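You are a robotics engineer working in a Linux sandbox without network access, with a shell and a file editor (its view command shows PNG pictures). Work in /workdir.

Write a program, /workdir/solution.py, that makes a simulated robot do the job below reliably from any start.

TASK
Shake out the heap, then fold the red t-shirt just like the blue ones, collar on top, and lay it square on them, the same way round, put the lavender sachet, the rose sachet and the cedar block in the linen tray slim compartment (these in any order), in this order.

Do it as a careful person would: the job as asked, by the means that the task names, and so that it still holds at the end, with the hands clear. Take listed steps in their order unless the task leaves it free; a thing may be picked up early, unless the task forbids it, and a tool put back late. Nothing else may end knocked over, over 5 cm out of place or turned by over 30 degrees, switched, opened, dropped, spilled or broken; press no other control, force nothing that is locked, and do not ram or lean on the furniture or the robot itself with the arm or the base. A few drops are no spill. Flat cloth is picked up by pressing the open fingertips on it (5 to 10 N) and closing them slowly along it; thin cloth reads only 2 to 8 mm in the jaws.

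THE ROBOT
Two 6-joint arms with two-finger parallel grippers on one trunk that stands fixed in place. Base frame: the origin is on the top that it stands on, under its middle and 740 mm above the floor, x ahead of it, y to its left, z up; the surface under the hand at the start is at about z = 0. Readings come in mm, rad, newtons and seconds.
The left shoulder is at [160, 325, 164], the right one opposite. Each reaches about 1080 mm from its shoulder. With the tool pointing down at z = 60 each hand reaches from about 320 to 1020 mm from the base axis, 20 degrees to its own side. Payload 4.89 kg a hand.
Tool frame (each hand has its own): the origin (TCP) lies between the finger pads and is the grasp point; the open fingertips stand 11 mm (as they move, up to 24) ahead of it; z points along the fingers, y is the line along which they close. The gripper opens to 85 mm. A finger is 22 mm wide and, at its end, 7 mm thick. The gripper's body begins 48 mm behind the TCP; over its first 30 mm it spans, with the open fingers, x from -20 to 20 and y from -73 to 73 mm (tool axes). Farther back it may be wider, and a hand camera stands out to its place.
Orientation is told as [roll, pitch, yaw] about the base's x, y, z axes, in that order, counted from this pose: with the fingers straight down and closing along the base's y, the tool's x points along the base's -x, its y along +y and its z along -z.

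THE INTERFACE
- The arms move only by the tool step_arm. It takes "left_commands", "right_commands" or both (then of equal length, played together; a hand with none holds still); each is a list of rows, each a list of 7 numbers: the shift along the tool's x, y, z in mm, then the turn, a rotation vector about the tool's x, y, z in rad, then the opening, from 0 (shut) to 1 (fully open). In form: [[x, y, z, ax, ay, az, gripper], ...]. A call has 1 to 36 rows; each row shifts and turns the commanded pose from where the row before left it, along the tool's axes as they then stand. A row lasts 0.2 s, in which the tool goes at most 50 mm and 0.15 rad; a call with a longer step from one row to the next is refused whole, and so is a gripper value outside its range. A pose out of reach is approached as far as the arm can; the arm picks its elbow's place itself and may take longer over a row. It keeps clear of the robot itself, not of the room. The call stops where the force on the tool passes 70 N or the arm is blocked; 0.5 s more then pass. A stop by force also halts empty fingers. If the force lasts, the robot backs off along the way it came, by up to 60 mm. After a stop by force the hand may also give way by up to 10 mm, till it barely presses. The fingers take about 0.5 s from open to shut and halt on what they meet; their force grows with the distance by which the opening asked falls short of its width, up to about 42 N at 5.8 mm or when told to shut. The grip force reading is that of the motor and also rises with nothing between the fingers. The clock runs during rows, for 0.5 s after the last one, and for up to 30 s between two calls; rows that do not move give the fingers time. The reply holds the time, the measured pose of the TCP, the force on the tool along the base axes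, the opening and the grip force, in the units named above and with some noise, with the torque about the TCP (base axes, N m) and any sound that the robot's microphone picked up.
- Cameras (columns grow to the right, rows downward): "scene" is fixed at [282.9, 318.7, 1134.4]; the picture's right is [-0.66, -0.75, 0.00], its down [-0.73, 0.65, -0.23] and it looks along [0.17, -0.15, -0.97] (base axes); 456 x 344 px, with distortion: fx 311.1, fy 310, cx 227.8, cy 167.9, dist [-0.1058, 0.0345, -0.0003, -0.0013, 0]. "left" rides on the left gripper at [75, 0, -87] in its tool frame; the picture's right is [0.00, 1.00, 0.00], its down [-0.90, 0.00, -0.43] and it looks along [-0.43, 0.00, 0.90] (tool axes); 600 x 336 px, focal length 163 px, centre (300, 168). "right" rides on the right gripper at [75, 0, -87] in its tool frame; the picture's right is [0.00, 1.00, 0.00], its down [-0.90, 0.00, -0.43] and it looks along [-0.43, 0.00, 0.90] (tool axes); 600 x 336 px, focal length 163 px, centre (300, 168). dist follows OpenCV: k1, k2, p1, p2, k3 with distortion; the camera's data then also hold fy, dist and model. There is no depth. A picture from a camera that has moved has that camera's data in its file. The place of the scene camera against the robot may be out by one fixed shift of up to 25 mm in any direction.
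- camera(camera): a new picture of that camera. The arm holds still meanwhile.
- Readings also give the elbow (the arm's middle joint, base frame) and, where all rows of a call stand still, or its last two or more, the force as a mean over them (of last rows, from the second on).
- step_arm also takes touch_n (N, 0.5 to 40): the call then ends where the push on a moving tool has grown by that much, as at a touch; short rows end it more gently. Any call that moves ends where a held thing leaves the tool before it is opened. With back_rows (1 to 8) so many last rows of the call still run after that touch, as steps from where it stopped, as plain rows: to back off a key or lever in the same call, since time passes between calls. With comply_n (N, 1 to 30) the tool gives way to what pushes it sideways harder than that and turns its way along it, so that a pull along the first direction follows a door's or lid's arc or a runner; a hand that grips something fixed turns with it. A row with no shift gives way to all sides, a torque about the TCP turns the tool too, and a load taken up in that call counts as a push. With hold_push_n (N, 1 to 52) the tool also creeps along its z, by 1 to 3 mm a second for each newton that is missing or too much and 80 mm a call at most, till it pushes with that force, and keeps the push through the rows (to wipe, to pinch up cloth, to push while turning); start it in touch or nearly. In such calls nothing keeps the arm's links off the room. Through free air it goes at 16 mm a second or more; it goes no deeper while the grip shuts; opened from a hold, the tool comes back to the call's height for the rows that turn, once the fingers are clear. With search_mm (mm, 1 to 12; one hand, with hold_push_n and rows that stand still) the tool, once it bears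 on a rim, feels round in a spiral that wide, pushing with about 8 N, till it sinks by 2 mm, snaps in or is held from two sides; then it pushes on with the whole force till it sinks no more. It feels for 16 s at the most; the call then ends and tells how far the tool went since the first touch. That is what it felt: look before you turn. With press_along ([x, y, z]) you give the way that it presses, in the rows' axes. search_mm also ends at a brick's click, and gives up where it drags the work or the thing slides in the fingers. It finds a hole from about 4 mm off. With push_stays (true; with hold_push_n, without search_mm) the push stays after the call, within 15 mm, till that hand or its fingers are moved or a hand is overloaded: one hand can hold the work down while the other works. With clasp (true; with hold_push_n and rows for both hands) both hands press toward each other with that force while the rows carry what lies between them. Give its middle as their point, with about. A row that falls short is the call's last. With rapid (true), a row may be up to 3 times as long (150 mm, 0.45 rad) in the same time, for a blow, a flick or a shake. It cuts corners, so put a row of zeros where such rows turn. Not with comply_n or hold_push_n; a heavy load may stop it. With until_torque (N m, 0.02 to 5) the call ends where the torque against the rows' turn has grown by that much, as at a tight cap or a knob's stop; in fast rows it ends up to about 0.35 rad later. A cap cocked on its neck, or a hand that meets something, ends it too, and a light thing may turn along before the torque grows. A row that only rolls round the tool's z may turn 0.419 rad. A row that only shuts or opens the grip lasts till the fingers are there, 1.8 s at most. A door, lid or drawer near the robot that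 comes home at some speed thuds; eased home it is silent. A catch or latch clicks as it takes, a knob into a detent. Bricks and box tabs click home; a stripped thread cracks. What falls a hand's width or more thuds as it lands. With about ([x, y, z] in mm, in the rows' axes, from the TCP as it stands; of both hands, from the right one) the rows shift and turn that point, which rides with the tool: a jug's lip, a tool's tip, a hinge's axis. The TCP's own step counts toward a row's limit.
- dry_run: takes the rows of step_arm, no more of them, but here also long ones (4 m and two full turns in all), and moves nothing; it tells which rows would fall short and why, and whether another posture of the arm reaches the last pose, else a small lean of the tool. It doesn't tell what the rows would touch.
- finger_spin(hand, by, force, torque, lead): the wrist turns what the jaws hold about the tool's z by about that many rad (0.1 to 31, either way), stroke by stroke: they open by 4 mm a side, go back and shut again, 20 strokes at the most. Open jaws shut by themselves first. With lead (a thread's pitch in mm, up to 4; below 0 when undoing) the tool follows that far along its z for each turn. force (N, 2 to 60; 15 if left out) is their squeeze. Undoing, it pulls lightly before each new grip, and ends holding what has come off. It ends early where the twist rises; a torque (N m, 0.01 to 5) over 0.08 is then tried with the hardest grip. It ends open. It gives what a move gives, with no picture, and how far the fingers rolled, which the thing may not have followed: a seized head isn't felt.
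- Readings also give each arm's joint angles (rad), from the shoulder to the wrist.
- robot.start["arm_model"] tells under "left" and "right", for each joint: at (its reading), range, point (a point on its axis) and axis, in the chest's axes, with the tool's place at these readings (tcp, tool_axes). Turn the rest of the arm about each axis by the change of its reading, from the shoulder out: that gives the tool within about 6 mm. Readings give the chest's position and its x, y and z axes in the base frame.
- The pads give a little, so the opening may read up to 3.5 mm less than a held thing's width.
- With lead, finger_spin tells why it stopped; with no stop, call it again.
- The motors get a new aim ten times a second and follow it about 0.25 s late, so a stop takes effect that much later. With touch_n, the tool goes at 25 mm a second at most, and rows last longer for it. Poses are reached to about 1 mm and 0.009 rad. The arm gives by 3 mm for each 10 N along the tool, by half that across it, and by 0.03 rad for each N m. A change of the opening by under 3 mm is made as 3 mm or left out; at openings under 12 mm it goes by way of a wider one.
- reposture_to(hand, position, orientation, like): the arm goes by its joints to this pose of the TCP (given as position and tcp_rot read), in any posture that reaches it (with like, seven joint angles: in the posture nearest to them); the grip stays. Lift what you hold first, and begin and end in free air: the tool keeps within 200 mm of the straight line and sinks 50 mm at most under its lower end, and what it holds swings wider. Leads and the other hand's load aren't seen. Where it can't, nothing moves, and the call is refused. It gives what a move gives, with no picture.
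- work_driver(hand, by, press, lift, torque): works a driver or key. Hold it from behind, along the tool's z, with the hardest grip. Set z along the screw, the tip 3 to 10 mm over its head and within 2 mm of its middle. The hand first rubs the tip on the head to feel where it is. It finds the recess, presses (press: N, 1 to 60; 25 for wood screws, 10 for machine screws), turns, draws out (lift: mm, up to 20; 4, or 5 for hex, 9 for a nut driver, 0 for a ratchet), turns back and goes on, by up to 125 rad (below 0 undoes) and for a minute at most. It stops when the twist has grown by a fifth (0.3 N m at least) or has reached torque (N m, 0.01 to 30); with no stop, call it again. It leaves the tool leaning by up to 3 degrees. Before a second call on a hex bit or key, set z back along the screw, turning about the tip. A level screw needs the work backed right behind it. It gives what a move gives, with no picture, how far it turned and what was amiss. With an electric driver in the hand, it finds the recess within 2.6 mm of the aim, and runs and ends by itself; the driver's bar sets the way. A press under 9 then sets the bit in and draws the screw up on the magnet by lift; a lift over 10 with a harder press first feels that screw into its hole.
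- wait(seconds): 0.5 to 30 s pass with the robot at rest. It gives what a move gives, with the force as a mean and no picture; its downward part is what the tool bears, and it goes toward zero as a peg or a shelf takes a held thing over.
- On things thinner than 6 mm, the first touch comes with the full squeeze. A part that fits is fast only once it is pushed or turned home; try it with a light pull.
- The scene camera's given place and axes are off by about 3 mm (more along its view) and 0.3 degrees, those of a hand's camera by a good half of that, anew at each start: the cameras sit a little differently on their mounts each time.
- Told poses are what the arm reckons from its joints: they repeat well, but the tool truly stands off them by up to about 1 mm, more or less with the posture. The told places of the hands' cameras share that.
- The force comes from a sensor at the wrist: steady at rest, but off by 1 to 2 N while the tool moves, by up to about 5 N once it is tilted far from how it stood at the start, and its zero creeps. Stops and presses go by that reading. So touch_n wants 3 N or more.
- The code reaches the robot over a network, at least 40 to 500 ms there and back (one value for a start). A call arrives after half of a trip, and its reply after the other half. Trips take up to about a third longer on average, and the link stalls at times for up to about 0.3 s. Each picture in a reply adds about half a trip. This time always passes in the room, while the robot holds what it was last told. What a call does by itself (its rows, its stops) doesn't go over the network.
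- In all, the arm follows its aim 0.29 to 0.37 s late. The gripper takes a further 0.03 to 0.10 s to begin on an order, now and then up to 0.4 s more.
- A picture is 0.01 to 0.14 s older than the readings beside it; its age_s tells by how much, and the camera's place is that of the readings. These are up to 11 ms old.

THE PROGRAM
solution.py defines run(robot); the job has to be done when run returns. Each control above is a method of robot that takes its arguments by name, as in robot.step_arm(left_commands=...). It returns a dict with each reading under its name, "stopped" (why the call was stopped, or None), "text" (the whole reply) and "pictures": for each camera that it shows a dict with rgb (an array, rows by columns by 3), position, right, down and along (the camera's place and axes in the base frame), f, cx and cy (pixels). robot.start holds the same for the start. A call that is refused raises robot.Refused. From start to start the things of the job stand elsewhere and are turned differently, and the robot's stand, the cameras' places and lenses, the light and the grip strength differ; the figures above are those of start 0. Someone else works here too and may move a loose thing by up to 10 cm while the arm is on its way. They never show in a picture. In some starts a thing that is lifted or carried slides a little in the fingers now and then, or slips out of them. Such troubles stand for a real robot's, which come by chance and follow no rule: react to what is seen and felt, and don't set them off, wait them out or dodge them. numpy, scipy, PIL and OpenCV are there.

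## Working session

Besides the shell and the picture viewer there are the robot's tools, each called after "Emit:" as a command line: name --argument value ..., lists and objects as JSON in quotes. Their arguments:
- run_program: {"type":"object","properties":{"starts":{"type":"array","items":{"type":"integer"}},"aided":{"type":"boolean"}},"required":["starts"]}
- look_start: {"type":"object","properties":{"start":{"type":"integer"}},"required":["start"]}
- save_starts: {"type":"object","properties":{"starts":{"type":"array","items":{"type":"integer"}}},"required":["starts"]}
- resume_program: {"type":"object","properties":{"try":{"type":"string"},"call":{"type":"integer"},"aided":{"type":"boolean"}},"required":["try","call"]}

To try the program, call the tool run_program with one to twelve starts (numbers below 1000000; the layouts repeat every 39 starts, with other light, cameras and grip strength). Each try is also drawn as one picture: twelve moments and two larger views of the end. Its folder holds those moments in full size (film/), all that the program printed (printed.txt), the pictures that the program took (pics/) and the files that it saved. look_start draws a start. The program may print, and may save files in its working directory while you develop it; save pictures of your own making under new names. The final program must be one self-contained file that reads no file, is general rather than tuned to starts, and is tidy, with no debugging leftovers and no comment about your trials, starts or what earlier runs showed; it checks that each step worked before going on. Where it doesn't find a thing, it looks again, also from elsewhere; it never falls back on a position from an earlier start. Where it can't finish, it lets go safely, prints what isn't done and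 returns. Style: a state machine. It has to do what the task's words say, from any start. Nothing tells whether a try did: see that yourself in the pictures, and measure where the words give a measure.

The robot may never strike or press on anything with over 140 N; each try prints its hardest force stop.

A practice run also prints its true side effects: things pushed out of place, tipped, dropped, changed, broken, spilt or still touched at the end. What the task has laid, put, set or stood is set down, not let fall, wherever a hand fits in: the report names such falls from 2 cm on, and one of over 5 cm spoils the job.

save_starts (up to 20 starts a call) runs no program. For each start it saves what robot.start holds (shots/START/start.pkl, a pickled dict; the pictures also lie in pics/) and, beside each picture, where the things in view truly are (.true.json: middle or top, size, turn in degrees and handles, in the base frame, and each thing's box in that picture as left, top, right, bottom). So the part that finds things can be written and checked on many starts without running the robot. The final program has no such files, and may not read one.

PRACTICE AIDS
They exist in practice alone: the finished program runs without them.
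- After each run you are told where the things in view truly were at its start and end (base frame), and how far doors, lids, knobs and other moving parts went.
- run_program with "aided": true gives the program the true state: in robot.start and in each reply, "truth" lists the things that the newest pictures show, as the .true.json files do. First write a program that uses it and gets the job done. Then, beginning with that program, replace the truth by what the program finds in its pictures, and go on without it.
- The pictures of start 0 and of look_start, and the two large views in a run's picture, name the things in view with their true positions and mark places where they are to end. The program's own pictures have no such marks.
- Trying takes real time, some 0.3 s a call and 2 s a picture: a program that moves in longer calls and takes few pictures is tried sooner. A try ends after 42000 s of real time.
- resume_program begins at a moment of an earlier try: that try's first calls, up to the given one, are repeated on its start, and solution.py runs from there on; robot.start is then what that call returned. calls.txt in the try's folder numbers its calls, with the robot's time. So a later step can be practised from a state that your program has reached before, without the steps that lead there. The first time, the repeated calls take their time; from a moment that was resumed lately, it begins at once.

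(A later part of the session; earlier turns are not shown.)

View /workdir/dev/v.png

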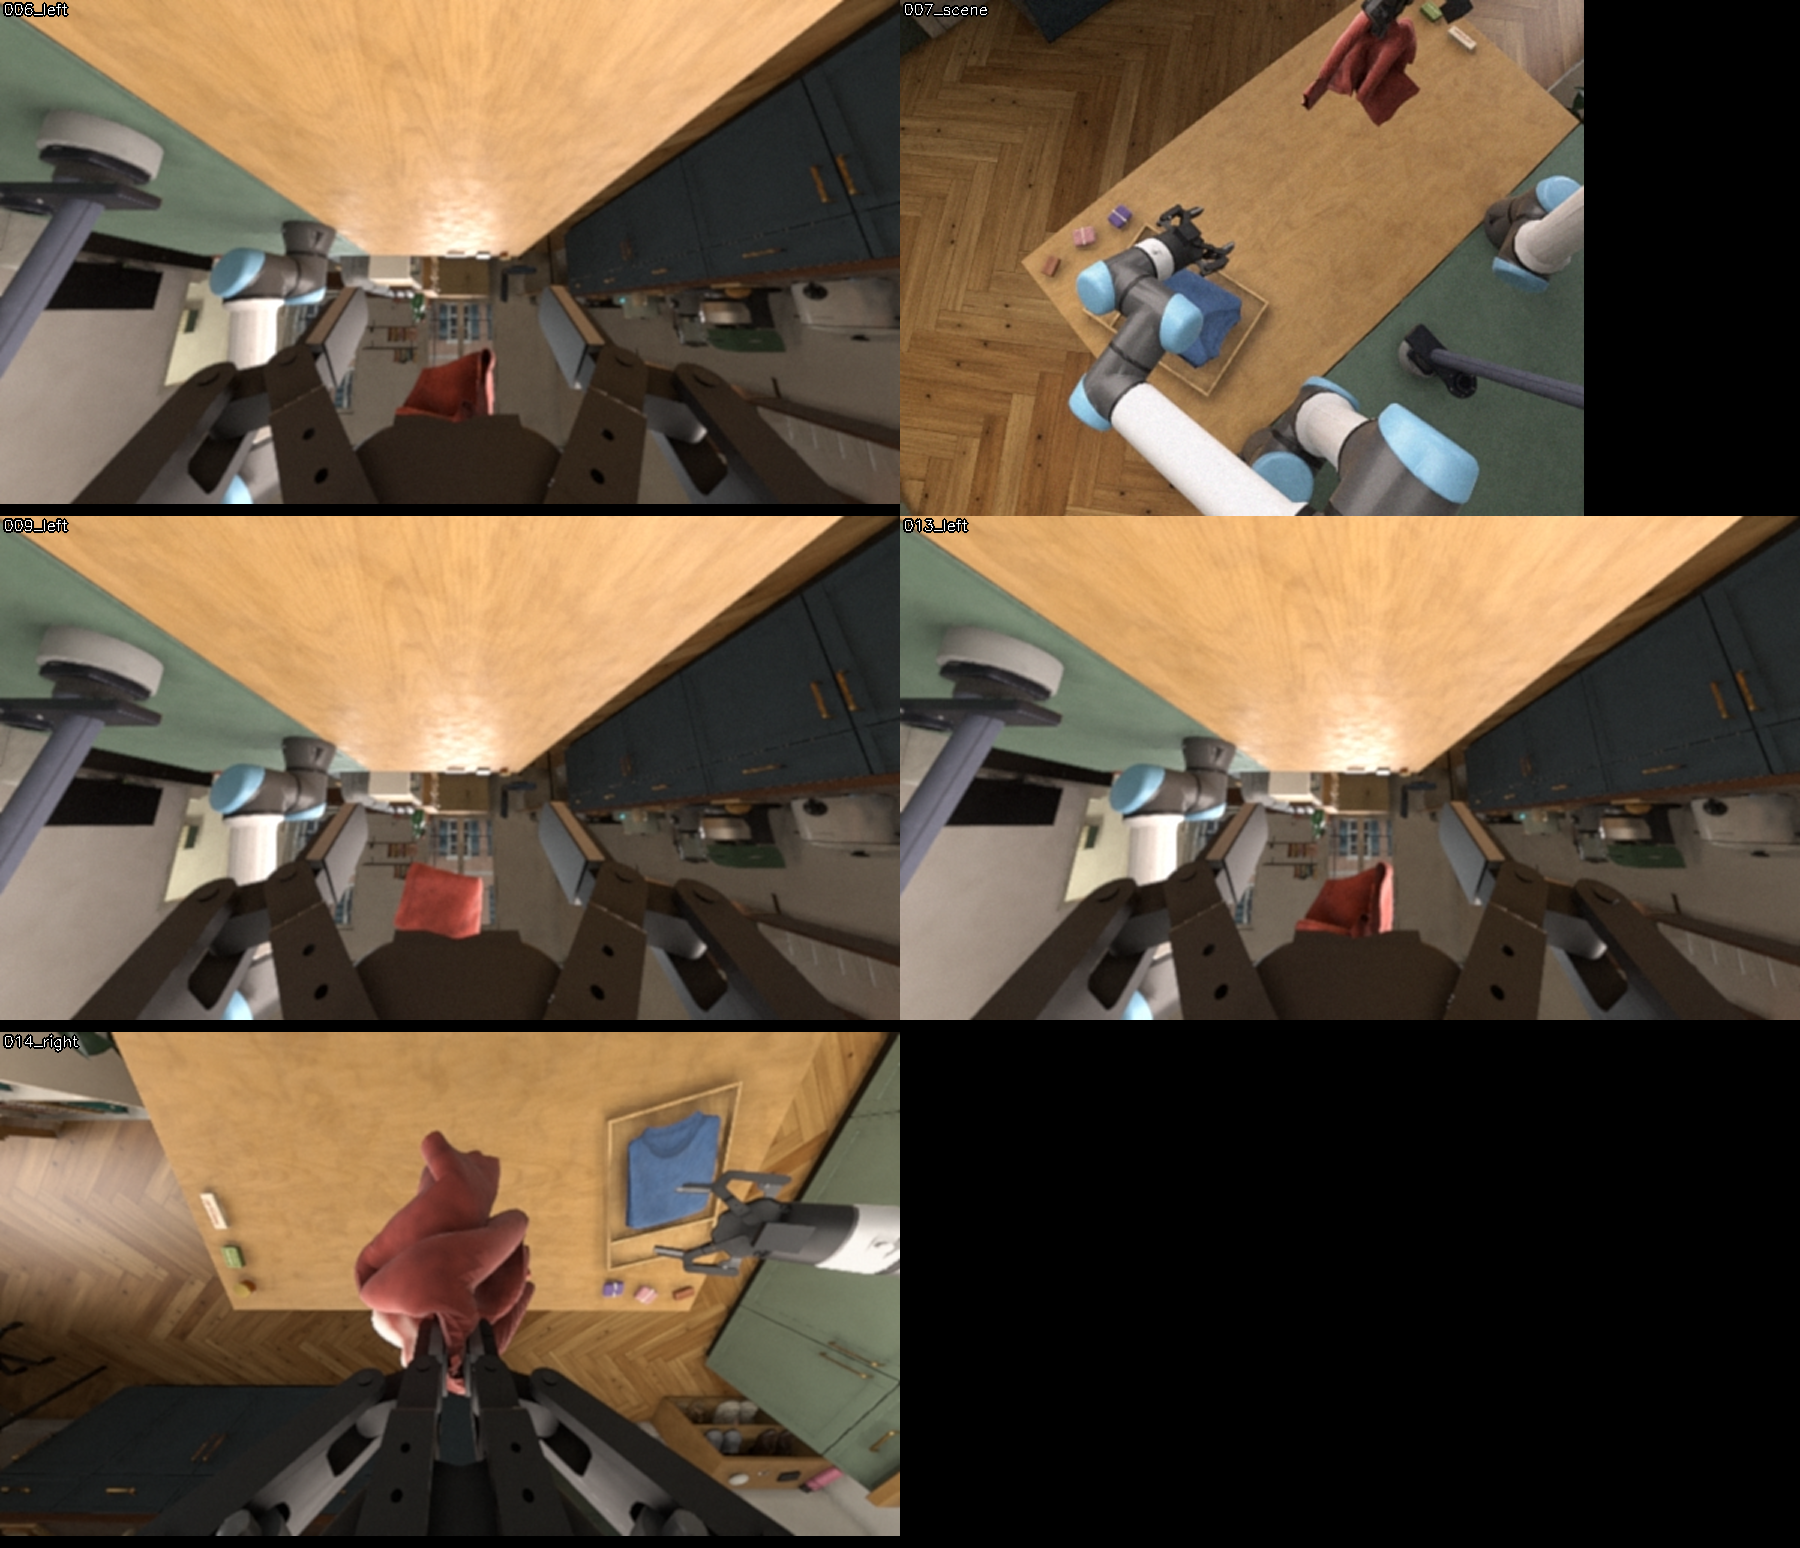

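Emit:
run_program --starts '[0,1,2,3,4,5,6,7,8,9,12,16]' --aided true

```text
start 0: the program ran to its end; ended at 33 s after 15 calls; force stops 0; side effects: none; picture: runs/006_start0/film.png
truly, at the start (base frame, mm): red t-shirt middle [312.0, -18.0, 32.0], its own corners (two of the hem, then the upper outer ends) [[386.0, 9.0, 1.0], [319.0, -19.0, 1.0], [236.0, 63.0, 1.0], [387.0, -76.0, 1.0]], the middle of its top edge [225.0, -20.0, 5.0], 21% lying open; lavender sachet middle [741.0, 318.0, 10.0], turned 99.0 degrees; linen tray slim compartment top [608.0, 394.0, 6.0], turned 105.0 degrees; rose sachet middle [759.0, 418.0, 10.0], turned 63.0 degrees; cedar block middle [755.0, 525.0, 10.0], turned 117.0 degrees; folded blue t-shirt middle [437.0, 342.0, 37.0], turned 106.0 degrees; folded blue t-shirt middle [435.0, 346.0, 16.0], turned 104.0 degrees; linen tray middle [474.0, 358.0, 11.0], turned 105.0 degrees
truly, at the end (base frame, mm): red t-shirt middle [688.0, -74.0, 18.0], its own corners (two of the hem, then the upper outer ends) [[746.0, -180.0, 2.0], [686.0, 43.0, 1.0], [671.0, 132.0, 12.0], [674.0, -269.0, 4.0]], the middle of its top edge [658.0, -46.0, 2.0], 31% lying open; lavender sachet middle [741.0, 318.0, 10.0], turned 99.0 degrees; linen tray slim compartment top [608.0, 394.0, 6.0], turned 105.0 degrees; rose sachet middle [759.0, 418.0, 10.0], turned 63.0 degrees; cedar block middle [755.0, 525.0, 10.0], turned 117.0 degrees
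1, 6.7] w8.5 gf7.3 None
   RED [314.0, -16.0, 26.0] [[387.0, 8.0, 2.0], [319.0, -18.0, 2.0], [235.0, 61.0, 15.0], [390.0, -77.0, 1.0]] neck [224.0, -20.0, 5.0] 0.19 96.0 real 488
lifted t=16.4 l: [495.0, 26.0, 496.0] F[-0.3, 0.1, -1.0] w4.8 gf39.0 r: [492.0, -271.0, 499.0] F[0.7, 0.4, -0.1] w4.8 gf41.1 None
   RED [498.0, -139.0, 381.0] [[525.0, -281.0, 201.0], [508.0, -14.0, 230.0], [495.0, 43.0, 486.0], [491.0, -293.0, 455.0]] neck [485.0, -130.0, 349.0] 0.18 496.0 real 688
STOP stopped in row 2 (left hand): the force on the tool changed by as much as was asked; the commanded pose now lies on the row's line, as far along as the tool got
stretched t=19.5 l: [495.0, 72.0, 498.0] F[-0.2, -3.9, -0.9] w4.8 gf38.9 r: [493.0, -317.0, 498.0] F[0.2, 3.7, 0.0] w4.8 gf41.6 stopped in row 2 (left hand): the force on the tool changed by as much as was asked; the commanded pose now lies on the row's line, as far along as the tool got
   RED [498.0, -142.0, 402.0] [[507.0, -272.0, 211.0], [501.0, 11.0, 234.0], [495.0, 89.0, 487.0], [494.0, -338.0, 454.0]] neck [490.0, -143.0, 384.0] 0.15 497.0 real 828
span 388.60349972690676
shaken t=23.0 l: [494.0, 63.0, 499.0] F[-0.2, -0.5, -0.4] w4.8 gf39.1 r: [493.0, -307.0, 500.0] F[0.3, 1.2, -0.4] w4.8 gf40.8 None
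   RED [496.0, -140.0, 397.0] [[503.0, -276.0, 206.0], [496.0, 19.0, 227.0], [494.0, 80.0, 488.0], [492.0, -328.0, 456.0]] neck [489.0, -142.0, 375.0] 0.14 499.0 real 925
laid t=25.2 l: [681.0, 63.0, 474.0] F[0.2, -0.9, -0.4] w4.8 gf37.8 r: [714.0, -305.0, 469.0] F[0.0, 0.8, -0.6] w4.8 gf41.0 None
   RED [696.0, -138.0, 368.0] [[701.0, -272.0, 176.0], [663.0, 19.0, 202.0], [680.0, 80.0, 463.0], [713.0, -326.0, 425.0]] neck [689.0, -140.0, 346.0] 0.13 473.0 real 985
away t=26.6 l: [680.0, 62.0, 476.0] F[0.6, -0.1, -0.2] w42.8 gf0.1 r: [714.0, -305.0, 480.0] F[0.6, 0.1, -0.3] w42.8 gf0.0 None
   RED [688.0, -74.0, 18.0] [[746.0, -180.0, 2.0], [686.0, 43.0, 1.0], [671.0, 132.0, 12.0], [674.0, -269.0, 4.0]] neck [658.0, -46.0, 2.0] 0.31 65.0 real 1015
   RED [688.0, -74.0, 18.0] [[746.0, -180.0, 2.0], [686.0, 43.0, 1.0], [671.0, 132.0, 12.0], [674.0, -269.0, 4.0]] neck [658.0, -46.0, 2.0] 0.31 65.0 real 1038
   RED [688.0, -74.0, 18.0] [[746.0, -180.0, 2.0], [686.0, 43.0, 1.0], [671.0, 132.0, 12.0], [674.0, -269.0, 4.0]] neck [658.0, -46.0, 2.0] 0.31 65.0 real 1042
   RED [688.0, -74.0, 18.0] [[746.0, -180.0, 2.0], [686.0, 43.0, 1.0], [671.0, 132.0, 12.0], [674.0, -269.0, 4.0]] neck [658.0, -46.0, 2.0] 0.31 65.0 real 1046

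start 1: the program ran to its end; ended at 28 s after 15 calls; force stops 0; side effects: none; picture: runs/006_start1/film.png
truly, at the start (base frame, mm): red t-shirt middle [334.0, -100.0, 32.0], its own corners (two of the hem, then the upper outer ends) [[405.0, -65.0, 1.0], [341.0, -100.0, 1.0], [250.0, -28.0, 1.0], [414.0, -150.0, 1.0]], the middle of its top edge [248.0, -111.0, 5.0], 21% lying open; lavender sachet middle [786.0, 246.0, 10.0], turned -98.0 degrees; linen tray slim compartment top [666.0, 309.0, 6.0], turned 88.0 degrees; rose sachet middle [767.0, 324.0, 10.0], turned 76.0 degrees; cedar block middle [762.0, 428.0, 10.0], turned 171.0 degrees; folded blue t-shirt middle [487.0, 310.0, 37.0], turned 89.0 degrees; folded blue t-shirt middle [489.0, 320.0, 16.0], turned 87.0 degrees; linen tray middle [527.0, 314.0, 11.0], turned 88.0 degrees
truly, at the end (base frame, mm): red t-shirt middle [572.0, -149.0, 18.0], its own corners (two of the hem, then the upper outer ends) [[618.0, -261.0, 1.0], [528.0, -16.0, 1.0], [548.0, 61.0, 6.0], [547.0, -378.0, 9.0]], the middle of its top edge [530.0, -133.0, 5.0], 32% lying open; lavender sachet middle [786.0, 246.0, 10.0], turned -98.0 degrees; linen tray slim compartment top [666.0, 309.0, 6.0], turned 88.0 degrees; rose sachet middle [767.0, 324.0, 10.0], turned 76.0 degrees; cedar block middle [762.0, 428.0, 10.0], turned 171.0 degrees
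1.4 None
   RED [339.0, -101.0, 23.0] [[406.0, -64.0, 2.0], [337.0, -95.0, 1.0], [259.0, -35.0, 3.0], [421.0, -160.0, 1.0]] neck [247.0, -113.0, 5.0] 0.21 75.0 real 213
lifted t=12.4 l: [548.0, -14.0, 497.0] F[0.0, 0.1, 0.8] w4.0 gf20.8 r: [549.0, -314.0, 498.0] F[-1.0, -0.4, -1.1] w3.6 gf21.0 None
   RED [552.0, -186.0, 374.0] [[584.0, -327.0, 208.0], [520.0, -78.0, 196.0], [548.0, -14.0, 473.0], [561.0, -342.0, 416.0]] neck [521.0, -185.0, 350.0] 0.22 494.0 real 400
STOP stopped in row 2 (right hand): the force on the tool changed by as much as was asked; the commanded pose now lies on the row's line, as far along as the tool got
stretched t=15.4 l: [548.0, 26.0, 498.0] F[-0.1, -3.2, -0.1] w4.0 gf20.1 r: [548.0, -355.0, 498.0] F[-0.5, 3.1, -0.7] w3.6 gf21.9 stopped in row 2 (right hand): the force on the tool changed by as much as was asked; the commanded pose now lies on the row's line, as far along as the tool got
   RED [552.0, -189.0, 395.0] [[578.0, -328.0, 209.0], [558.0, -36.0, 209.0], [548.0, 26.0, 473.0], [559.0, -387.0, 416.0]] neck [546.0, -186.0, 385.0] 0.19 496.0 real 514
span 380.70080115492266
shaken t=18.1 l: [546.0, 15.0, 553.0] F[-0.3, -0.7, 0.5] w4.0 gf20.5 r: [547.0, -346.0, 570.0] F[-0.6, 0.5, -0.6] w3.6 gf21.2 None
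   RED [549.0, -194.0, 453.0] [[575.0, -343.0, 279.0], [554.0, -51.0, 257.0], [546.0, 15.0, 529.0], [559.0, -378.0, 489.0]] neck [538.0, -194.0, 438.0] 0.19 562.0 real 622
laid t=19.3 l: [556.0, 15.0, 548.0] F[-0.1, -0.7, 0.0] w4.0 gf20.8 r: [584.0, -347.0, 554.0] F[-0.2, 0.0, -1.2] w3.6 gf20.8 None
   RED [576.0, -190.0, 441.0] [[626.0, -331.0, 263.0], [562.0, -46.0, 250.0], [556.0, 15.0, 524.0], [595.0, -372.0, 470.0]] neck [559.0, -190.0, 426.0] 0.21 546.0 real 667
away t=20.7 l: [556.0, 16.0, 549.0] F[0.1, 0.0, 0.3] w42.8 gf0.1 r: [583.0, -347.0, 563.0] F[-1.0, -0.8, -0.5] w42.4 gf0.0 None
   RED [572.0, -149.0, 18.0] [[618.0, -261.0, 1.0], [528.0, -16.0, 1.0], [548.0, 61.0, 6.0], [547.0, -378.0, 9.0]] neck [530.0, -133.0, 5.0] 0.32 60.0 real 715
   RED [572.0, -149.0, 18.0] [[618.0, -261.0, 1.0], [528.0, -16.0, 1.0], [548.0, 61.0, 6.0], [547.0, -378.0, 9.0]] neck [530.0, -133.0, 5.0] 0.32 60.0 real 741
   RED [572.0, -149.0, 18.0] [[618.0, -261.0, 1.0], [528.0, -16.0, 1.0], [548.0, 61.0, 6.0], [547.0, -378.0, 9.0]] neck [530.0, -133.0, 5.0] 0.32 60.0 real 746
   RED [572.0, -149.0, 18.0] [[618.0, -261.0, 1.0], [528.0, -16.0, 1.0], [548.0, 61.0, 6.0], [547.0, -378.0, 9.0]] neck [530.0, -133.0, 5.0] 0.32 60.0 real 752

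start 2: the program ran to its end; ended at 37 s after 16 calls; force stops 0; side effects: none; picture: runs/006_start2/film.png
truly, at the start (base frame, mm): red t-shirt middle [390.0, 36.0, 32.0], its own corners (two of the hem, then the upper outer ends) [[466.0, 58.0, 1.0], [397.0, 34.0, 1.0], [320.0, 122.0, 1.0], [461.0, -27.0, 1.0]], the middle of its top edge [303.0, 40.0, 5.0], 21% lying open; lavender sachet middle [803.0, 284.0, 10.0], turned 63.0 degrees; linen tray slim compartment top [665.0, 359.0, 6.0], turned 98.0 degrees; rose sachet middle [807.0, 367.0, 10.0], turned 91.0 degrees; cedar block middle [814.0, 449.0, 10.0], turned -103.0 degrees; folded blue t-shirt middle [490.0, 329.0, 37.0], turned 99.0 degrees; folded blue t-shirt middle [488.0, 332.0, 16.0], turned 97.0 degrees; linen tray middle [528.0, 340.0, 11.0], turned 98.0 degrees
truly, at the end (base frame, mm): red t-shirt middle [659.0, -110.0, 18.0], its own corners (two of the hem, then the upper outer ends) [[717.0, -241.0, 2.0], [689.0, 15.0, 1.0], [651.0, 96.0, 8.0], [645.0, -296.0, 8.0]], the middle of its top edge [621.0, -106.0, 2.0], 31% lying open; lavender sachet middle [803.0, 284.0, 10.0], turned 63.0 degrees; linen tray slim compartment top [665.0, 359.0, 6.0], turned 98.0 degrees; rose sachet middle [807.0, 367.0, 10.0], turned 91.0 degrees; cedar block middle [814.0, 449.0, 10.0], turned -103.0 degrees
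8.6] w7.5 gf15.5 None
   RED [393.0, 38.0, 26.0] [[467.0, 58.0, 2.0], [397.0, 36.0, 2.0], [321.0, 121.0, 9.0], [462.0, -29.0, 9.0]] neck [302.0, 42.0, 5.0] 0.18 96.0 real 637
lifted t=17.9 l: [548.0, 9.0, 493.0] F[-0.4, -0.4, -0.3] w4.9 gf29.9 r: [548.0, -287.0, 490.0] F[0.3, 0.6, -0.6] w6.4 gf11.6 None
   RED [553.0, -156.0, 374.0] [[570.0, -295.0, 193.0], [555.0, -76.0, 224.0], [549.0, 25.0, 475.0], [546.0, -307.0, 471.0]] neck [544.0, -144.0, 339.0] 0.18 488.0 real 852
STOP stopped in row 2 (right hand): the force on the tool changed by as much as was asked; the commanded pose now lies on the row's line, as far along as the tool got
stretched t=21.2 l: [548.0, 56.0, 495.0] F[-0.1, -3.2, -0.2] w4.9 gf29.7 r: [549.0, -335.0, 493.0] F[0.1, 2.8, 0.0] w6.4 gf11.3 stopped in row 2 (right hand): the force on the tool changed by as much as was asked; the commanded pose now lies on the row's line, as far along as the tool got
   RED [554.0, -158.0, 397.0] [[564.0, -286.0, 205.0], [558.0, -9.0, 227.0], [548.0, 72.0, 477.0], [547.0, -355.0, 473.0]] neck [551.0, -157.0, 376.0] 0.14 493.0 real 942
span 391.406387275425
shaken t=26.0 l: [548.0, 47.0, 500.0] F[-0.5, -1.0, -0.3] w4.9 gf30.0 r: [548.0, -327.0, 500.0] F[-0.2, 1.0, -0.5] w6.4 gf11.0 None
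   RED [546.0, -159.0, 397.0] [[534.0, -295.0, 206.0], [517.0, -1.0, 224.0], [549.0, 62.0, 483.0], [546.0, -347.0, 481.0]] neck [543.0, -158.0, 373.0] 0.15 499.0 real 1080
laid t=27.8 l: [662.0, 46.0, 484.0] F[-0.9, -0.5, -0.1] w4.9 gf29.3 r: [681.0, -326.0, 482.0] F[-0.3, 0.8, -0.5] w6.4 gf11.4 None
   RED [686.0, -157.0, 380.0] [[749.0, -291.0, 194.0], [705.0, 4.0, 207.0], [662.0, 62.0, 466.0], [679.0, -346.0, 463.0]] neck [667.0, -158.0, 355.0] 0.23 482.0 real 1125
away t=29.2 l: [660.0, 47.0, 486.0] F[-0.2, 0.2, 0.0] w42.9 gf0.2 r: [680.0, -326.0, 492.0] F[0.0, -0.1, -0.4] w42.3 gf0.1 None
   RED [659.0, -110.0, 18.0] [[717.0, -241.0, 2.0], [689.0, 15.0, 1.0], [651.0, 96.0, 8.0], [645.0, -296.0, 8.0]] neck [621.0, -106.0, 2.0] 0.31 56.0 real 1151
   RED [659.0, -110.0, 18.0] [[717.0, -241.0, 2.0], [689.0, 15.0, 1.0], [651.0, 96.0, 8.0], [645.0, -296.0, 8.0]] neck [621.0, -106.0, 2.0] 0.31 56.0 real 1170
   RED [659.0, -110.0, 18.0] [[717.0, -241.0, 2.0], [689.0, 15.0, 1.0], [651.0, 96.0, 8.0], [645.0, -296.0, 8.0]] neck [621.0, -106.0, 2.0] 0.31 56.0 real 1173
   RED [659.0, -110.0, 18.0] [[717.0, -241.0, 2.0], [689.0, 15.0, 1.0], [651.0, 96.0, 8.0], [645.0, -296.0, 8.0]] neck [621.0, -106.0, 2.0] 0.31 56.0 real 1177

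start 3: the program ran to its end; ended at 14 s after 44 calls; force stops 0; side effects: none; picture: runs/006_start3/film.png
truly, at the start (base frame, mm): red t-shirt middle [282.0, 271.0, 32.0], its own corners (two of the hem, then the upper outer ends) [[353.0, 308.0, 1.0], [290.0, 271.0, 1.0], [197.0, 341.0, 1.0], [364.0, 223.0, 1.0]], the middle of its top edge [196.0, 258.0, 5.0], 21% lying open; lavender sachet middle [730.0, 452.0, 10.0], turned 128.0 degrees; linen tray slim compartment top [601.0, 543.0, 6.0], turned 85.0 degrees; rose sachet middle [720.0, 593.0, 10.0], turned -55.0 degrees; cedar block middle [759.0, 713.0, 10.0], turned -169.0 degrees; folded blue t-shirt middle [423.0, 554.0, 37.0], turned 86.0 degrees; folded blue t-shirt middle [425.0, 566.0, 16.0], turned 83.0 degrees; linen tray middle [463.0, 555.0, 11.0], turned 85.0 degrees
truly, at the end (base frame, mm): red t-shirt middle [282.0, 271.0, 32.0], its own corners (two of the hem, then the upper outer ends) [[353.0, 308.0, 1.0], [290.0, 271.0, 1.0], [197.0, 341.0, 1.0], [364.0, 223.0, 1.0]], the middle of its top edge [196.0, 258.0, 5.0], 21% lying open; lavender sachet middle [730.0, 452.0, 10.0], turned 128.0 degrees; linen tray slim compartment top [601.0, 543.0, 6.0], turned 85.0 degrees; rose sachet middle [720.0, 593.0, 10.0], turned -55.0 degrees; cedar block middle [759.0, 713.0, 10.0], turned -169.0 degrees; folded blue t-shirt middle [423.0, 554.0, 37.0], turned 86.0 degrees; folded blue t-shirt middle [425.0, 566.0, 16.0], turned 83.0 degrees; linen tray middle [463.0, 555.0, 11.0], turned 85.0 degrees; nougat bar middle [525.0, -545.0, 9.0], turned -177.0 degrees; wrapped soap middle [645.0, -545.0, 10.0], turned 176.0 degrees; small jam pot middle [740.0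, -545.0, 15.0], turned 90.0 degrees
very row is in reach
R 400 -300 every row is in reach
R 400 -450 every row is in reach
R 400 -600 every row is in reach
R 350 -150 500 every row is in reach
R 500 -450 500 every row is in reach
R 700 -450 500 every row is in reach
R 800 -450 500 right hand would fall short: row 1 (row 1: joint 3 at its end (1 is at the shoulder); short by 39.0 mm and 0.0 rad; no clear posture reaches the last pose from here; it does with the tool turned by [0.0, -0.524, 0.0] rad about the base axes)
R 700 -100 500 right hand would fall short: row 1 (row 1: joint 3 at its end (1 is at the shoulder); short by 19.0 mm and 0.0 rad; no clear posture reaches the last pose from here; it does with the tool turned by [0.367, -0.367, 0.0] rad about the base axes)
R 350 -150 600 every row is in reach
R 500 -450 600 every row is in reach
R 700 -450 600 right hand would fall short: row 1 (row 1: joint 3 at its end (1 is at the shoulder); short by 45.0 mm and 0.0 rad; no clear posture reaches the last pose from here; it does with the tool turned by [0.0, -0.524, 0.0] rad about the base axes)
R 800 -450 600 right hand would fall short: row 1 (row 1: joint 3 at its end (1 is at the shoulder); short by 113.0 mm and 0.0 rad; no clear posture reaches the last pose from here)
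R 700 -100 600 right hand would fall short: row 1 (row 1: joint 3 at its end (1 is at the shoulder); short by 93.0 mm and 0.0 rad; no clear posture reaches the last pose from here)
R 350 -150 700 right hand would fall short: row 1 (row 1: joint 3 at its end (1 is at the shoulder); short by 10.0 mm and 0.0 rad; no clear posture reaches the last pose from here; it does with the tool turned by [0.524, 0.0, 0.0] rad about the base axes)
R 500 -450 700 right hand would fall short: row 1 (row 1: joint 3 at its end (1 is at the shoulder); short by 29.0 mm and 0.0 rad; no clear posture reaches the last pose from here; it does with the tool turned by [0.0, -0.524, 0.0] rad about the base axes)
R 700 -450 700 right hand would fall short: row 1 (row 1: joint 3 at its end (1 is at the shoulder); short by 129.0 mm and 0.0 rad; no clear posture reaches the last pose from here)
R 800 -450 700 right hand would fall short: row 1 (row 1: joint 3 at its end (1 is at the shoulder); short by 190.0 mm and 0.0 rad; no clear posture reaches the last pose from here)
R 700 -100 700 right hand would fall short: row 1 (row 1: joint 3 at its end (1 is at the shoulder); short by 170.0 mm and 0.0 rad; no clear posture reaches the last pose from here)

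start 4: the program ran to its end; ended at 31 s after 15 calls; force stops 0; side effects: none; picture: runs/006_start4/film.png
truly, at the start (base frame, mm): red t-shirt middle [299.0, 57.0, 32.0], its own corners (two of the hem, then the upper outer ends) [[378.0, 64.0, 1.0], [306.0, 53.0, 1.0], [246.0, 153.0, 1.0], [357.0, -18.0, 1.0]], the middle of its top edge [215.0, 76.0, 5.0], 21% lying open; lavender sachet middle [831.0, 307.0, 10.0], turned 129.0 degrees; linen tray slim compartment top [717.0, 371.0, 6.0], turned 81.0 degrees; rose sachet middle [837.0, 422.0, 10.0], turned -66.0 degrees; cedar block middle [827.0, 505.0, 10.0], turned -8.0 degrees; folded blue t-shirt middle [540.0, 394.0, 37.0], turned 82.0 degrees; folded blue t-shirt middle [543.0, 408.0, 16.0], turned 79.0 degrees; linen tray middle [580.0, 393.0, 11.0], turned 81.0 degrees
truly, at the end (base frame, mm): red t-shirt middle [722.0, 106.0, 27.0], its own corners (two of the hem, then the upper outer ends) [[576.0, 65.0, 2.0], [746.0, 94.0, 2.0], [877.0, 171.0, 3.0], [666.0, 34.0, 1.0]], the middle of its top edge [785.0, 89.0, 3.0], 23% lying open; lavender sachet middle [831.0, 307.0, 10.0], turned 129.0 degrees; linen tray slim compartment top [717.0, 371.0, 6.0], turned 81.0 degrees; rose sachet middle [837.0, 422.0, 10.0], turned -66.0 degrees; cedar block middle [827.0, 505.0, 10.0], turned -8.0 degrees
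 -18.0, 1.0]] neck [214.0, 76.0, 5.0] 0.21 110.0 real 25
pinched t=10.6 l: [253.0, 141.0, 27.0] F[-1.6, -0.6, 6.7] w6.4 gf5.7 r: [348.0, -7.0, 29.0] F[0.3, 0.6, 7.3] w6.9 gf5.4 None
   RED [300.0, 59.0, 29.0] [[379.0, 63.0, 1.0], [306.0, 54.0, 1.0], [245.0, 153.0, 9.0], [359.0, -21.0, 1.0]] neck [214.0, 77.0, 5.0] 0.19 109.0 real 387
lifted t=15.2 l: [597.0, 64.0, 499.0] F[-0.1, 0.7, 0.0] w5.6 gf3.5 r: [601.0, -237.0, 497.0] F[0.1, 0.1, -1.3] w6.0 gf3.2 None
   RED [603.0, -104.0, 374.0] [[639.0, -247.0, 198.0], [643.0, 32.0, 221.0], [597.0, 78.0, 481.0], [596.0, -250.0, 440.0]] neck [595.0, -91.0, 338.0] 0.18 492.0 real 741
STOP stopped in row 2 (right hand): the held thing left the tool; the commanded pose is now the measured one
stretched t=18.4 l: [598.0, 131.0, 499.0] F[0.0, 1.2, -0.1] w4.1 gf29.3 r: [600.0, -305.0, 497.0] F[-0.3, 0.1, -0.7] w0.0 gf23.1 stopped in row 2 (right hand): the held thing left the tool; the commanded pose is now the measured one
   RED [592.0, 213.0, 276.0] [[596.0, 362.0, 111.0], [618.0, 186.0, 200.0], [597.0, 144.0, 480.0], [564.0, 332.0, 105.0]] neck [637.0, 225.0, 308.0] 0.18 491.0 real 907
span 435.7090083989543
shaken t=22.7 l: [600.0, 121.0, 500.0] F[-0.1, 0.7, -0.3] w4.1 gf29.6 r: [600.0, -295.0, 500.0] F[-0.6, -0.3, 0.3] w0.0 gf23.7 None
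   RED [565.0, 77.0, 243.0] [[452.0, 50.0, 35.0], [615.0, 60.0, 175.0], [599.0, 134.0, 482.0], [521.0, 1.0, 50.0]] neck [641.0, 81.0, 267.0] 0.13 493.0 real 989
laid t=24.2 l: [698.0, 121.0, 486.0] F[-0.5, 0.6, -0.6] w4.1 gf29.9 r: [733.0, -295.0, 482.0] F[-0.8, 0.2, -0.7] w0.0 gf24.0 None
   RED [695.0, 98.0, 226.0] [[633.0, 69.0, 2.0], [743.0, 90.0, 163.0], [698.0, 134.0, 467.0], [684.0, 37.0, 22.0]] neck [764.0, 103.0, 259.0] 0.09 478.0 real 1016
away t=26.2 l: [697.0, 123.0, 488.0] F[-0.1, 0.4, -0.1] w43.3 gf0.0 r: [732.0, -295.0, 492.0] F[-0.5, -0.3, -0.9] w42.0 gf0.0 None
   RED [722.0, 106.0, 27.0] [[576.0, 65.0, 2.0], [746.0, 94.0, 2.0], [877.0, 171.0, 3.0], [666.0, 34.0, 1.0]] neck [785.0, 89.0, 3.0] 0.23 92.0 real 1051
   RED [722.0, 106.0, 27.0] [[576.0, 65.0, 2.0], [746.0, 94.0, 2.0], [877.0, 171.0, 3.0], [666.0, 34.0, 1.0]] neck [785.0, 89.0, 3.0] 0.23 92.0 real 1061
   RED [722.0, 106.0, 27.0] [[576.0, 65.0, 2.0], [746.0, 94.0, 2.0], [877.0, 171.0, 3.0], [666.0, 34.0, 1.0]] neck [785.0, 89.0, 3.0] 0.23 92.0 real 1064
   RED [722.0, 106.0, 27.0] [[576.0, 65.0, 2.0], [746.0, 94.0, 2.0], [877.0, 171.0, 3.0], [666.0, 34.0, 1.0]] neck [785.0, 89.0, 3.0] 0.23 92.0 real 1067

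start 5: the program ran to its end; ended at 25 s after 16 calls; force stops 1, the hardest at 92 N; side effects: none; picture: runs/006_start5/film.png
truly, at the start (base frame, mm): red t-shirt middle [409.0, 103.0, 32.0], its own corners (two of the hem, then the upper outer ends) [[488.0, 106.0, 1.0], [416.0, 99.0, 1.0], [361.0, 202.0, 1.0], [463.0, 25.0, 1.0]], the middle of its top edge [325.0, 127.0, 5.0], 20% lying open; lavender sachet middle [821.0, 373.0, 10.0], turned 3.0 degrees; linen tray slim compartment top [692.0, 394.0, 6.0], turned 90.0 degrees; rose sachet middle [837.0, 286.0, 10.0], turned 145.0 degrees; cedar block middle [838.0, 506.0, 10.0], turned 69.0 degrees; folded blue t-shirt middle [514.0, 388.0, 37.0], turned 92.0 degrees; folded blue t-shirt middle [515.0, 396.0, 16.0], turned 89.0 degrees; linen tray middle [553.0, 393.0, 11.0], turned 90.0 degrees
truly, at the end (base frame, mm): red t-shirt middle [683.0, -161.0, 15.0], its own corners (two of the hem, then the upper outer ends) [[616.0, -286.0, 1.0], [650.0, -28.0, 2.0], [633.0, 44.0, 10.0], [705.0, -354.0, 3.0]], the middle of its top edge [611.0, -167.0, 13.0], 37% lying open; lavender sachet middle [821.0, 373.0, 10.0], turned 3.0 degrees; linen tray slim compartment top [692.0, 394.0, 6.0], turned 90.0 degrees; rose sachet middle [837.0, 286.0, 10.0], turned 145.0 degrees; cedar block middle [838.0, 506.0, 10.0], turned 69.0 degrees
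asured one
   RED [412.0, 101.0, 25.0] [[488.0, 107.0, 1.0], [415.0, 101.0, 1.0], [367.0, 195.0, 2.0], [458.0, 31.0, 3.0]] neck [325.0, 127.0, 5.0] 0.2 89.0 real 195
lifted t=10.8 l: [572.0, 63.0, 498.0] F[-0.4, -0.2, -0.3] w2.3 gf20.9 r: [574.0, -235.0, 500.0] F[0.1, 0.0, 0.4] w4.4 gf28.9 None
   RED [572.0, -108.0, 372.0] [[595.0, -264.0, 213.0], [566.0, 28.0, 189.0], [573.0, 67.0, 465.0], [569.0, -236.0, 475.0]] neck [547.0, -108.0, 341.0] 0.22 489.0 real 384
STOP stopped in row 2 (left hand): the force on the tool changed by as much as was asked; the commanded pose now lies on the row's line, as far along as the tool got
stretched t=13.7 l: [573.0, 107.0, 498.0] F[-0.6, -3.5, -0.1] w2.3 gf20.8 r: [573.0, -279.0, 499.0] F[-0.3, 3.6, -0.4] w4.8 gf28.6 stopped in row 2 (left hand): the force on the tool changed by as much as was asked; the commanded pose now lies on the row's line, as far along as the tool got
   RED [572.0, -112.0, 395.0] [[599.0, -256.0, 211.0], [582.0, 37.0, 207.0], [573.0, 111.0, 466.0], [569.0, -280.0, 474.0]] neck [553.0, -109.0, 378.0] 0.18 498.0 real 525
span 385.8019828875948
shaken t=16.8 l: [572.0, 97.0, 500.0] F[-0.4, -1.4, -0.4] w2.3 gf21.4 r: [572.0, -271.0, 501.0] F[-0.7, 0.4, -0.6] w4.4 gf29.0 None
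   RED [569.0, -112.0, 390.0] [[565.0, -261.0, 212.0], [575.0, 39.0, 198.0], [572.0, 100.0, 467.0], [569.0, -272.0, 476.0]] neck [554.0, -112.0, 367.0] 0.17 496.0 real 691
laid t=18.2 l: [688.0, 96.0, 484.0] F[-1.1, -1.1, -0.2] w2.3 gf21.3 r: [705.0, -270.0, 482.0] F[-0.5, 0.9, 0.1] w4.4 gf28.6 None
   RED [708.0, -109.0, 374.0] [[806.0, -243.0, 203.0], [731.0, 45.0, 186.0], [688.0, 100.0, 451.0], [701.0, -271.0, 457.0]] neck [674.0, -112.0, 349.0] 0.3 480.0 real 753
away t=19.4 l: [687.0, 97.0, 486.0] F[-0.6, -0.3, 0.3] w42.4 gf0.1 r: [705.0, -270.0, 492.0] F[0.2, -0.5, 0.0] w42.4 gf0.1 None
   RED [683.0, -161.0, 15.0] [[616.0, -286.0, 1.0], [650.0, -28.0, 2.0], [633.0, 44.0, 10.0], [705.0, -354.0, 3.0]] neck [611.0, -167.0, 13.0] 0.37 54.0 real 792
   RED [683.0, -161.0, 15.0] [[616.0, -286.0, 1.0], [650.0, -28.0, 2.0], [633.0, 44.0, 10.0], [705.0, -354.0, 3.0]] neck [611.0, -167.0, 13.0] 0.37 54.0 real 812
   RED [683.0, -161.0, 15.0] [[616.0, -286.0, 1.0], [650.0, -28.0, 2.0], [633.0, 44.0, 10.0], [705.0, -354.0, 3.0]] neck [611.0, -167.0, 13.0] 0.37 54.0 real 816
   RED [683.0, -161.0, 15.0] [[616.0, -286.0, 1.0], [650.0, -28.0, 2.0], [633.0, 44.0, 10.0], [705.0, -354.0, 3.0]] neck [611.0, -167.0, 13.0] 0.37 54.0 real 821

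start 6: the program ran to its end; ended at 31 s after 14 calls; force stops 0; side effects: none; picture: runs/006_start6/film.png
truly, at the start (base frame, mm): red t-shirt middle [415.0, -9.0, 32.0], its own corners (two of the hem, then the upper outer ends) [[493.0, 3.0, 1.0], [422.0, -11.0, 1.0], [357.0, 85.0, 1.0], [477.0, -80.0, 1.0]], the middle of its top edge [329.0, 6.0, 5.0], 20% lying open; lavender sachet middle [871.0, 287.0, 10.0], turned 71.0 degrees; linen tray slim compartment top [774.0, 307.0, 6.0], turned 86.0 degrees; rose sachet middle [873.0, 402.0, 10.0], turned -8.0 degrees; cedar block middle [793.0, 531.0, 10.0], turned -10.0 degrees; folded blue t-shirt middle [596.0, 313.0, 37.0], turned 88.0 degrees; folded blue t-shirt middle [597.0, 324.0, 16.0], turned 85.0 degrees; linen tray middle [635.0, 315.0, 11.0], turned 86.0 degrees
truly, at the end (base frame, mm): red t-shirt middle [650.0, -22.0, 17.0], its own corners (two of the hem, then the upper outer ends) [[697.0, 52.0, 2.0], [645.0, 47.0, 2.0], [650.0, 143.0, 2.0], [722.0, -191.0, 13.0]], the middle of its top edge [608.0, -24.0, 2.0], 32% lying open; lavender sachet middle [871.0, 287.0, 10.0], turned 71.0 degrees; linen tray slim compartment top [774.0, 307.0, 6.0], turned 86.0 degrees; rose sachet middle [873.0, 402.0, 10.0], turned -8.0 degrees; cedar block middle [793.0, 531.0, 10.0], turned -10.0 degrees
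.0] 0.18 83.0 real 663
lifted t=18.1 l: [633.0, -10.0, 474.0] F[0.5, -4.7, 0.0] w4.9 gf36.6 r: [653.0, -312.0, 500.0] F[-0.9, 4.7, -0.6] w7.2 gf16.0 None
   RED [638.0, -160.0, 441.0] [[679.0, -123.0, 311.0], [645.0, -106.0, 385.0], [633.0, 10.0, 449.0], [664.0, -335.0, 444.0]] neck [636.0, -197.0, 360.0] 0.18 494.0 real 905
STOP stopped in row 1 (left hand): the force on the tool changed by as much as was asked; the commanded pose now lies on the row's line, as far along as the tool got
stretched t=20.3 l: [635.0, 12.0, 479.0] F[0.4, -4.1, -0.3] w4.9 gf36.9 r: [654.0, -335.0, 500.0] F[-1.2, 3.8, -0.6] w6.1 gf12.5 stopped in row 1 (left hand): the force on the tool changed by as much as was asked; the commanded pose now lies on the row's line, as far along as the tool got
   RED [641.0, -151.0, 444.0] [[674.0, -119.0, 325.0], [647.0, -94.0, 393.0], [636.0, 32.0, 454.0], [663.0, -359.0, 443.0]] neck [643.0, -189.0, 365.0] 0.18 491.0 real 982
span 348.26548781066435
shaken t=20.3 l: [635.0, 12.0, 479.0] F[0.4, -4.1, -0.3] w4.9 gf36.9 r: [654.0, -335.0, 500.0] F[-1.2, 3.8, -0.6] w6.1 gf12.5 stopped in row 1 (left hand): the force on the tool changed by as much as was asked; the commanded pose now lies on the row's line, as far along as the tool got
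   RED [641.0, -151.0, 444.0] [[674.0, -119.0, 325.0], [647.0, -94.0, 393.0], [636.0, 32.0, 454.0], [663.0, -359.0, 443.0]] neck [643.0, -189.0, 365.0] 0.18 491.0 real 1010
laid t=22.6 l: [647.0, 12.0, 477.0] F[0.6, -4.4, -0.5] w4.9 gf36.9 r: [691.0, -334.0, 495.0] F[-1.3, 4.1, 0.1] w6.1 gf13.1 None
   RED [663.0, -151.0, 441.0] [[684.0, -117.0, 321.0], [664.0, -93.0, 389.0], [648.0, 32.0, 451.0], [700.0, -358.0, 438.0]] neck [667.0, -188.0, 361.0] 0.17 486.0 real 1056
away t=23.9 l: [646.0, 14.0, 480.0] F[0.4, -0.3, -0.2] w42.9 gf0.0 r: [690.0, -334.0, 504.0] F[0.2, 0.5, -0.2] w42.0 gf0.1 None
   RED [650.0, -22.0, 17.0] [[697.0, 52.0, 2.0], [645.0, 47.0, 2.0], [650.0, 143.0, 2.0], [722.0, -191.0, 13.0]] neck [608.0, -24.0, 2.0] 0.32 57.0 real 1089
   RED [650.0, -22.0, 17.0] [[697.0, 52.0, 2.0], [645.0, 47.0, 2.0], [650.0, 143.0, 2.0], [722.0, -191.0, 13.0]] neck [608.0, -24.0, 2.0] 0.32 57.0 real 1106
   RED [650.0, -22.0, 17.0] [[697.0, 52.0, 2.0], [645.0, 47.0, 2.0], [650.0, 143.0, 2.0], [722.0, -191.0, 13.0]] neck [608.0, -24.0, 2.0] 0.32 57.0 real 1110
   RED [650.0, -22.0, 17.0] [[697.0, 52.0, 2.0], [645.0, 47.0, 2.0], [650.0, 143.0, 2.0], [722.0, -191.0, 13.0]] neck [608.0, -24.0, 2.0] 0.32 57.0 real 1115

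start 7: the program ran to its end; ended at 5 s after 34 calls; force stops 0; side effects: none; picture: runs/006_start7/film.png
truly, at the start (base frame, mm): red t-shirt middle [276.0, -98.0, 32.0], its own corners (two of the hem, then the upper outer ends) [[354.0, -87.0, 1.0], [283.0, -101.0, 1.0], [219.0, -3.0, 1.0], [336.0, -170.0, 1.0]], the middle of its top edge [190.0, -81.0, 5.0], 21% lying open; lavender sachet middle [763.0, 298.0, 10.0], turned -166.0 degrees; linen tray slim compartment top [582.0, 219.0, 6.0], turned 94.0 degrees; rose sachet middle [680.0, 239.0, 10.0], turned 94.0 degrees; cedar block middle [676.0, 328.0, 10.0], turned 60.0 degrees; folded blue t-shirt middle [404.0, 202.0, 37.0], turned 95.0 degrees; linen tray middle [443.0, 209.0, 11.0], turned 94.0 degrees; folded blue t-shirt middle [402.0, 207.0, 16.0], turned 93.0 degrees
truly, at the end (base frame, mm): red t-shirt middle [276.0, -98.0, 32.0], its own corners (two of the hem, then the upper outer ends) [[354.0, -87.0, 1.0], [283.0, -101.0, 1.0], [219.0, -3.0, 1.0], [336.0, -170.0, 1.0]], the middle of its top edge [190.0, -81.0, 5.0], 21% lying open; lavender sachet middle [763.0, 298.0, 10.0], turned -166.0 degrees; linen tray slim compartment top [582.0, 219.0, 6.0], turned 94.0 degrees; rose sachet middle [680.0, 239.0, 10.0], turned 94.0 degrees; cedar block middle [676.0, 328.0, 10.0], turned 60.0 degrees; folded blue t-shirt middle [404.0, 202.0, 37.0], turned 95.0 degrees; linen tray middle [443.0, 209.0, 11.0], turned 94.0 degrees; folded blue t-shirt middle [402.0, 207.0, 16.0], turned 93.0 degrees
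each
pair y 0 110 every row is in reach
pair y 0 90 every row is in reach
pair y 1.6 240 every row is in reach
pair y 1.6 200 every row is in reach
pair y 1.6 170 every row is in reach
pair y 1.6 150 every row is in reach
pair y 1.6 130 every row is in reach
pair y 1.6 110 every row is in reach
pair y 1.6 90 every row is in reach
pair y -1.6 240 every row is in reach
pair y -1.6 200 every row is in reach
pair y -1.6 170 every row is in reach
pair y -1.6 150 every row is in reach
pair y -1.6 130 every row is in reach
pair y -1.6 110 every row is in reach
pair y -1.6 90 every row is in reach
pair x 0 400 every row is in reach
pair x 0 300 every row is in reach
pair x 0 220 every row is in reach
pair x 0 160 left hand would fall short: row 2 (row 2: the arm would meet the other arm; short by 7.0 mm and 0.0 rad; another posture of the arm reaches the last pose)
pair x -200 400 left hand would fall short: row 2 (row 2: the arm would meet the other arm; short by 30.0 mm and 0.0 rad; another posture of the arm reaches the last pose) | right hand would fall short: row 2 (row 2: the arm would meet the other arm; short by 21.0 mm and 0.0 rad; another posture of the arm reaches the last pose)
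pair x -200 300 every row is in reach
pair x -200 220 every row is in reach
pair x -200 160 left hand would fall short: row 2 (row 2: the arm would meet the other arm; short by 31.0 mm and 0.0 rad; no clear posture reaches the last pose from here; it does with the tool turned by [-0.262, 0.0, 0.0] rad about the base axes) | right hand would fall short: row 2 (row 2: the arm would meet the other arm; short by 30.0 mm and 0.0 rad; another posture of the arm reaches the last pose)
pair x -350 400 left hand would fall short: row 2 (row 2: the arm would meet the other arm; short by 143.0 mm and 0.0 rad; no clear posture reaches the last pose from here; it does with the tool turned by [-0.262, 0.0, 0.0] rad about the base axes) | right hand would fall short: row 2 (row 2: the arm would meet the other arm; short by 134.0 mm and 0.0 rad; another posture of the arm reaches the last pose)
pair x -350 300 every row is in reach
pair x -350 220 every row is in reach
pair x -350 160 left hand would fall short: row 2 (row 2: the arm would meet the other arm; short by 41.0 mm and 0.0 rad; no clear posture reaches the last pose from here) | right hand would fall short: row 2 (row 2: the arm would meet the other arm; short by 41.0 mm and 0.0 rad; another posture of the arm reaches the last pose)

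start 8: the program ran to its end; ended at 38 s after 16 calls; force stops 1, the hardest at 102 N; side effects: none; picture: runs/006_start8/film.png
truly, at the start (base frame, mm): red t-shirt middle [331.0, -79.0, 32.0], its own corners (two of the hem, then the upper outer ends) [[411.0, -79.0, 1.0], [338.0, -83.0, 1.0], [288.0, 23.0, 1.0], [382.0, -159.0, 1.0]], the middle of its top edge [249.0, -51.0, 5.0], 21% lying open; lavender sachet middle [709.0, 188.0, 10.0], turned 112.0 degrees; linen tray slim compartment top [561.0, 221.0, 6.0], turned 72.0 degrees; rose sachet middle [691.0, 332.0, 10.0], turned 7.0 degrees; cedar block middle [713.0, 427.0, 10.0], turned 114.0 degrees; folded blue t-shirt middle [390.0, 273.0, 37.0], turned 73.0 degrees; folded blue t-shirt middle [395.0, 279.0, 16.0], turned 70.0 degrees; linen tray middle [429.0, 265.0, 11.0], turned 72.0 degrees
truly, at the end (base frame, mm): red t-shirt middle [608.0, -194.0, 19.0], its own corners (two of the hem, then the upper outer ends) [[623.0, -337.0, 2.0], [622.0, -72.0, 1.0], [604.0, 12.0, 7.0], [588.0, -371.0, 2.0]], the middle of its top edge [562.0, -178.0, 2.0], 29% lying open; lavender sachet middle [709.0, 188.0, 10.0], turned 112.0 degrees; linen tray slim compartment top [561.0, 221.0, 6.0], turned 72.0 degrees; rose sachet middle [691.0, 332.0, 10.0], turned 7.0 degrees; cedar block middle [713.0, 427.0, 10.0], turned 114.0 degrees
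pose is now the measured one
lifted t=8.1 l: [294.0, 9.0, 28.0] F[-0.3, 0.3, 3.7] w4.0 gf44.9 r: [376.0, -146.0, 30.0] F[-1.4, 0.4, 5.5] w4.9 gf45.0 stopped in row 1 (right hand): the force on the tool passed its limit at 102 N (the readings are from after the stop); the commanded pose is now the measured one
   RED [333.0, -76.0, 29.0] [[411.0, -81.0, 1.0], [339.0, -82.0, 1.0], [288.0, 21.0, 9.0], [385.0, -161.0, 1.0]] neck [249.0, -50.0, 5.0] 0.19 108.0 real 193
STOP stopped in row 8 (left hand): the force on the tool changed by as much as was asked; the commanded pose now lies on the row's line, as far along as the tool got
stretched t=21.9 l: [373.0, 56.0, 268.0] F[0.3, -3.4, -0.3] w4.0 gf44.4 r: [413.0, -344.0, 268.0] F[-1.0, 3.7, 0.0] w4.3 gf44.6 stopped in row 8 (left hand): the force on the tool changed by as much as was asked; the commanded pose now lies on the row's line, as far along as the tool got
   RED [401.0, -163.0, 172.0] [[417.0, -263.0, 2.0], [381.0, -6.0, 9.0], [371.0, 69.0, 250.0], [415.0, -355.0, 224.0]] neck [397.0, -160.0, 149.0] 0.16 266.0 real 1086
span 401.6675490999989
shaken t=26.0 l: [449.0, -23.0, 499.0] F[-0.1, -1.1, -0.6] w4.0 gf45.2 r: [447.0, -406.0, 499.0] F[-0.2, 1.4, -0.6] w4.3 gf44.5 None
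   RED [452.0, -234.0, 395.0] [[463.0, -374.0, 208.0], [453.0, -75.0, 225.0], [449.0, -10.0, 481.0], [445.0, -419.0, 456.0]] neck [442.0, -231.0, 370.0] 0.14 497.0 real 1182
laid t=28.7 l: [620.0, -24.0, 475.0] F[-0.3, -1.1, 0.1] w4.0 gf44.3 r: [624.0, -407.0, 477.0] F[-0.7, 0.8, 0.2] w4.3 gf44.7 None
   RED [631.0, -235.0, 371.0] [[661.0, -377.0, 186.0], [646.0, -79.0, 196.0], [620.0, -10.0, 457.0], [622.0, -419.0, 433.0]] neck [618.0, -232.0, 347.0] 0.17 473.0 real 1248
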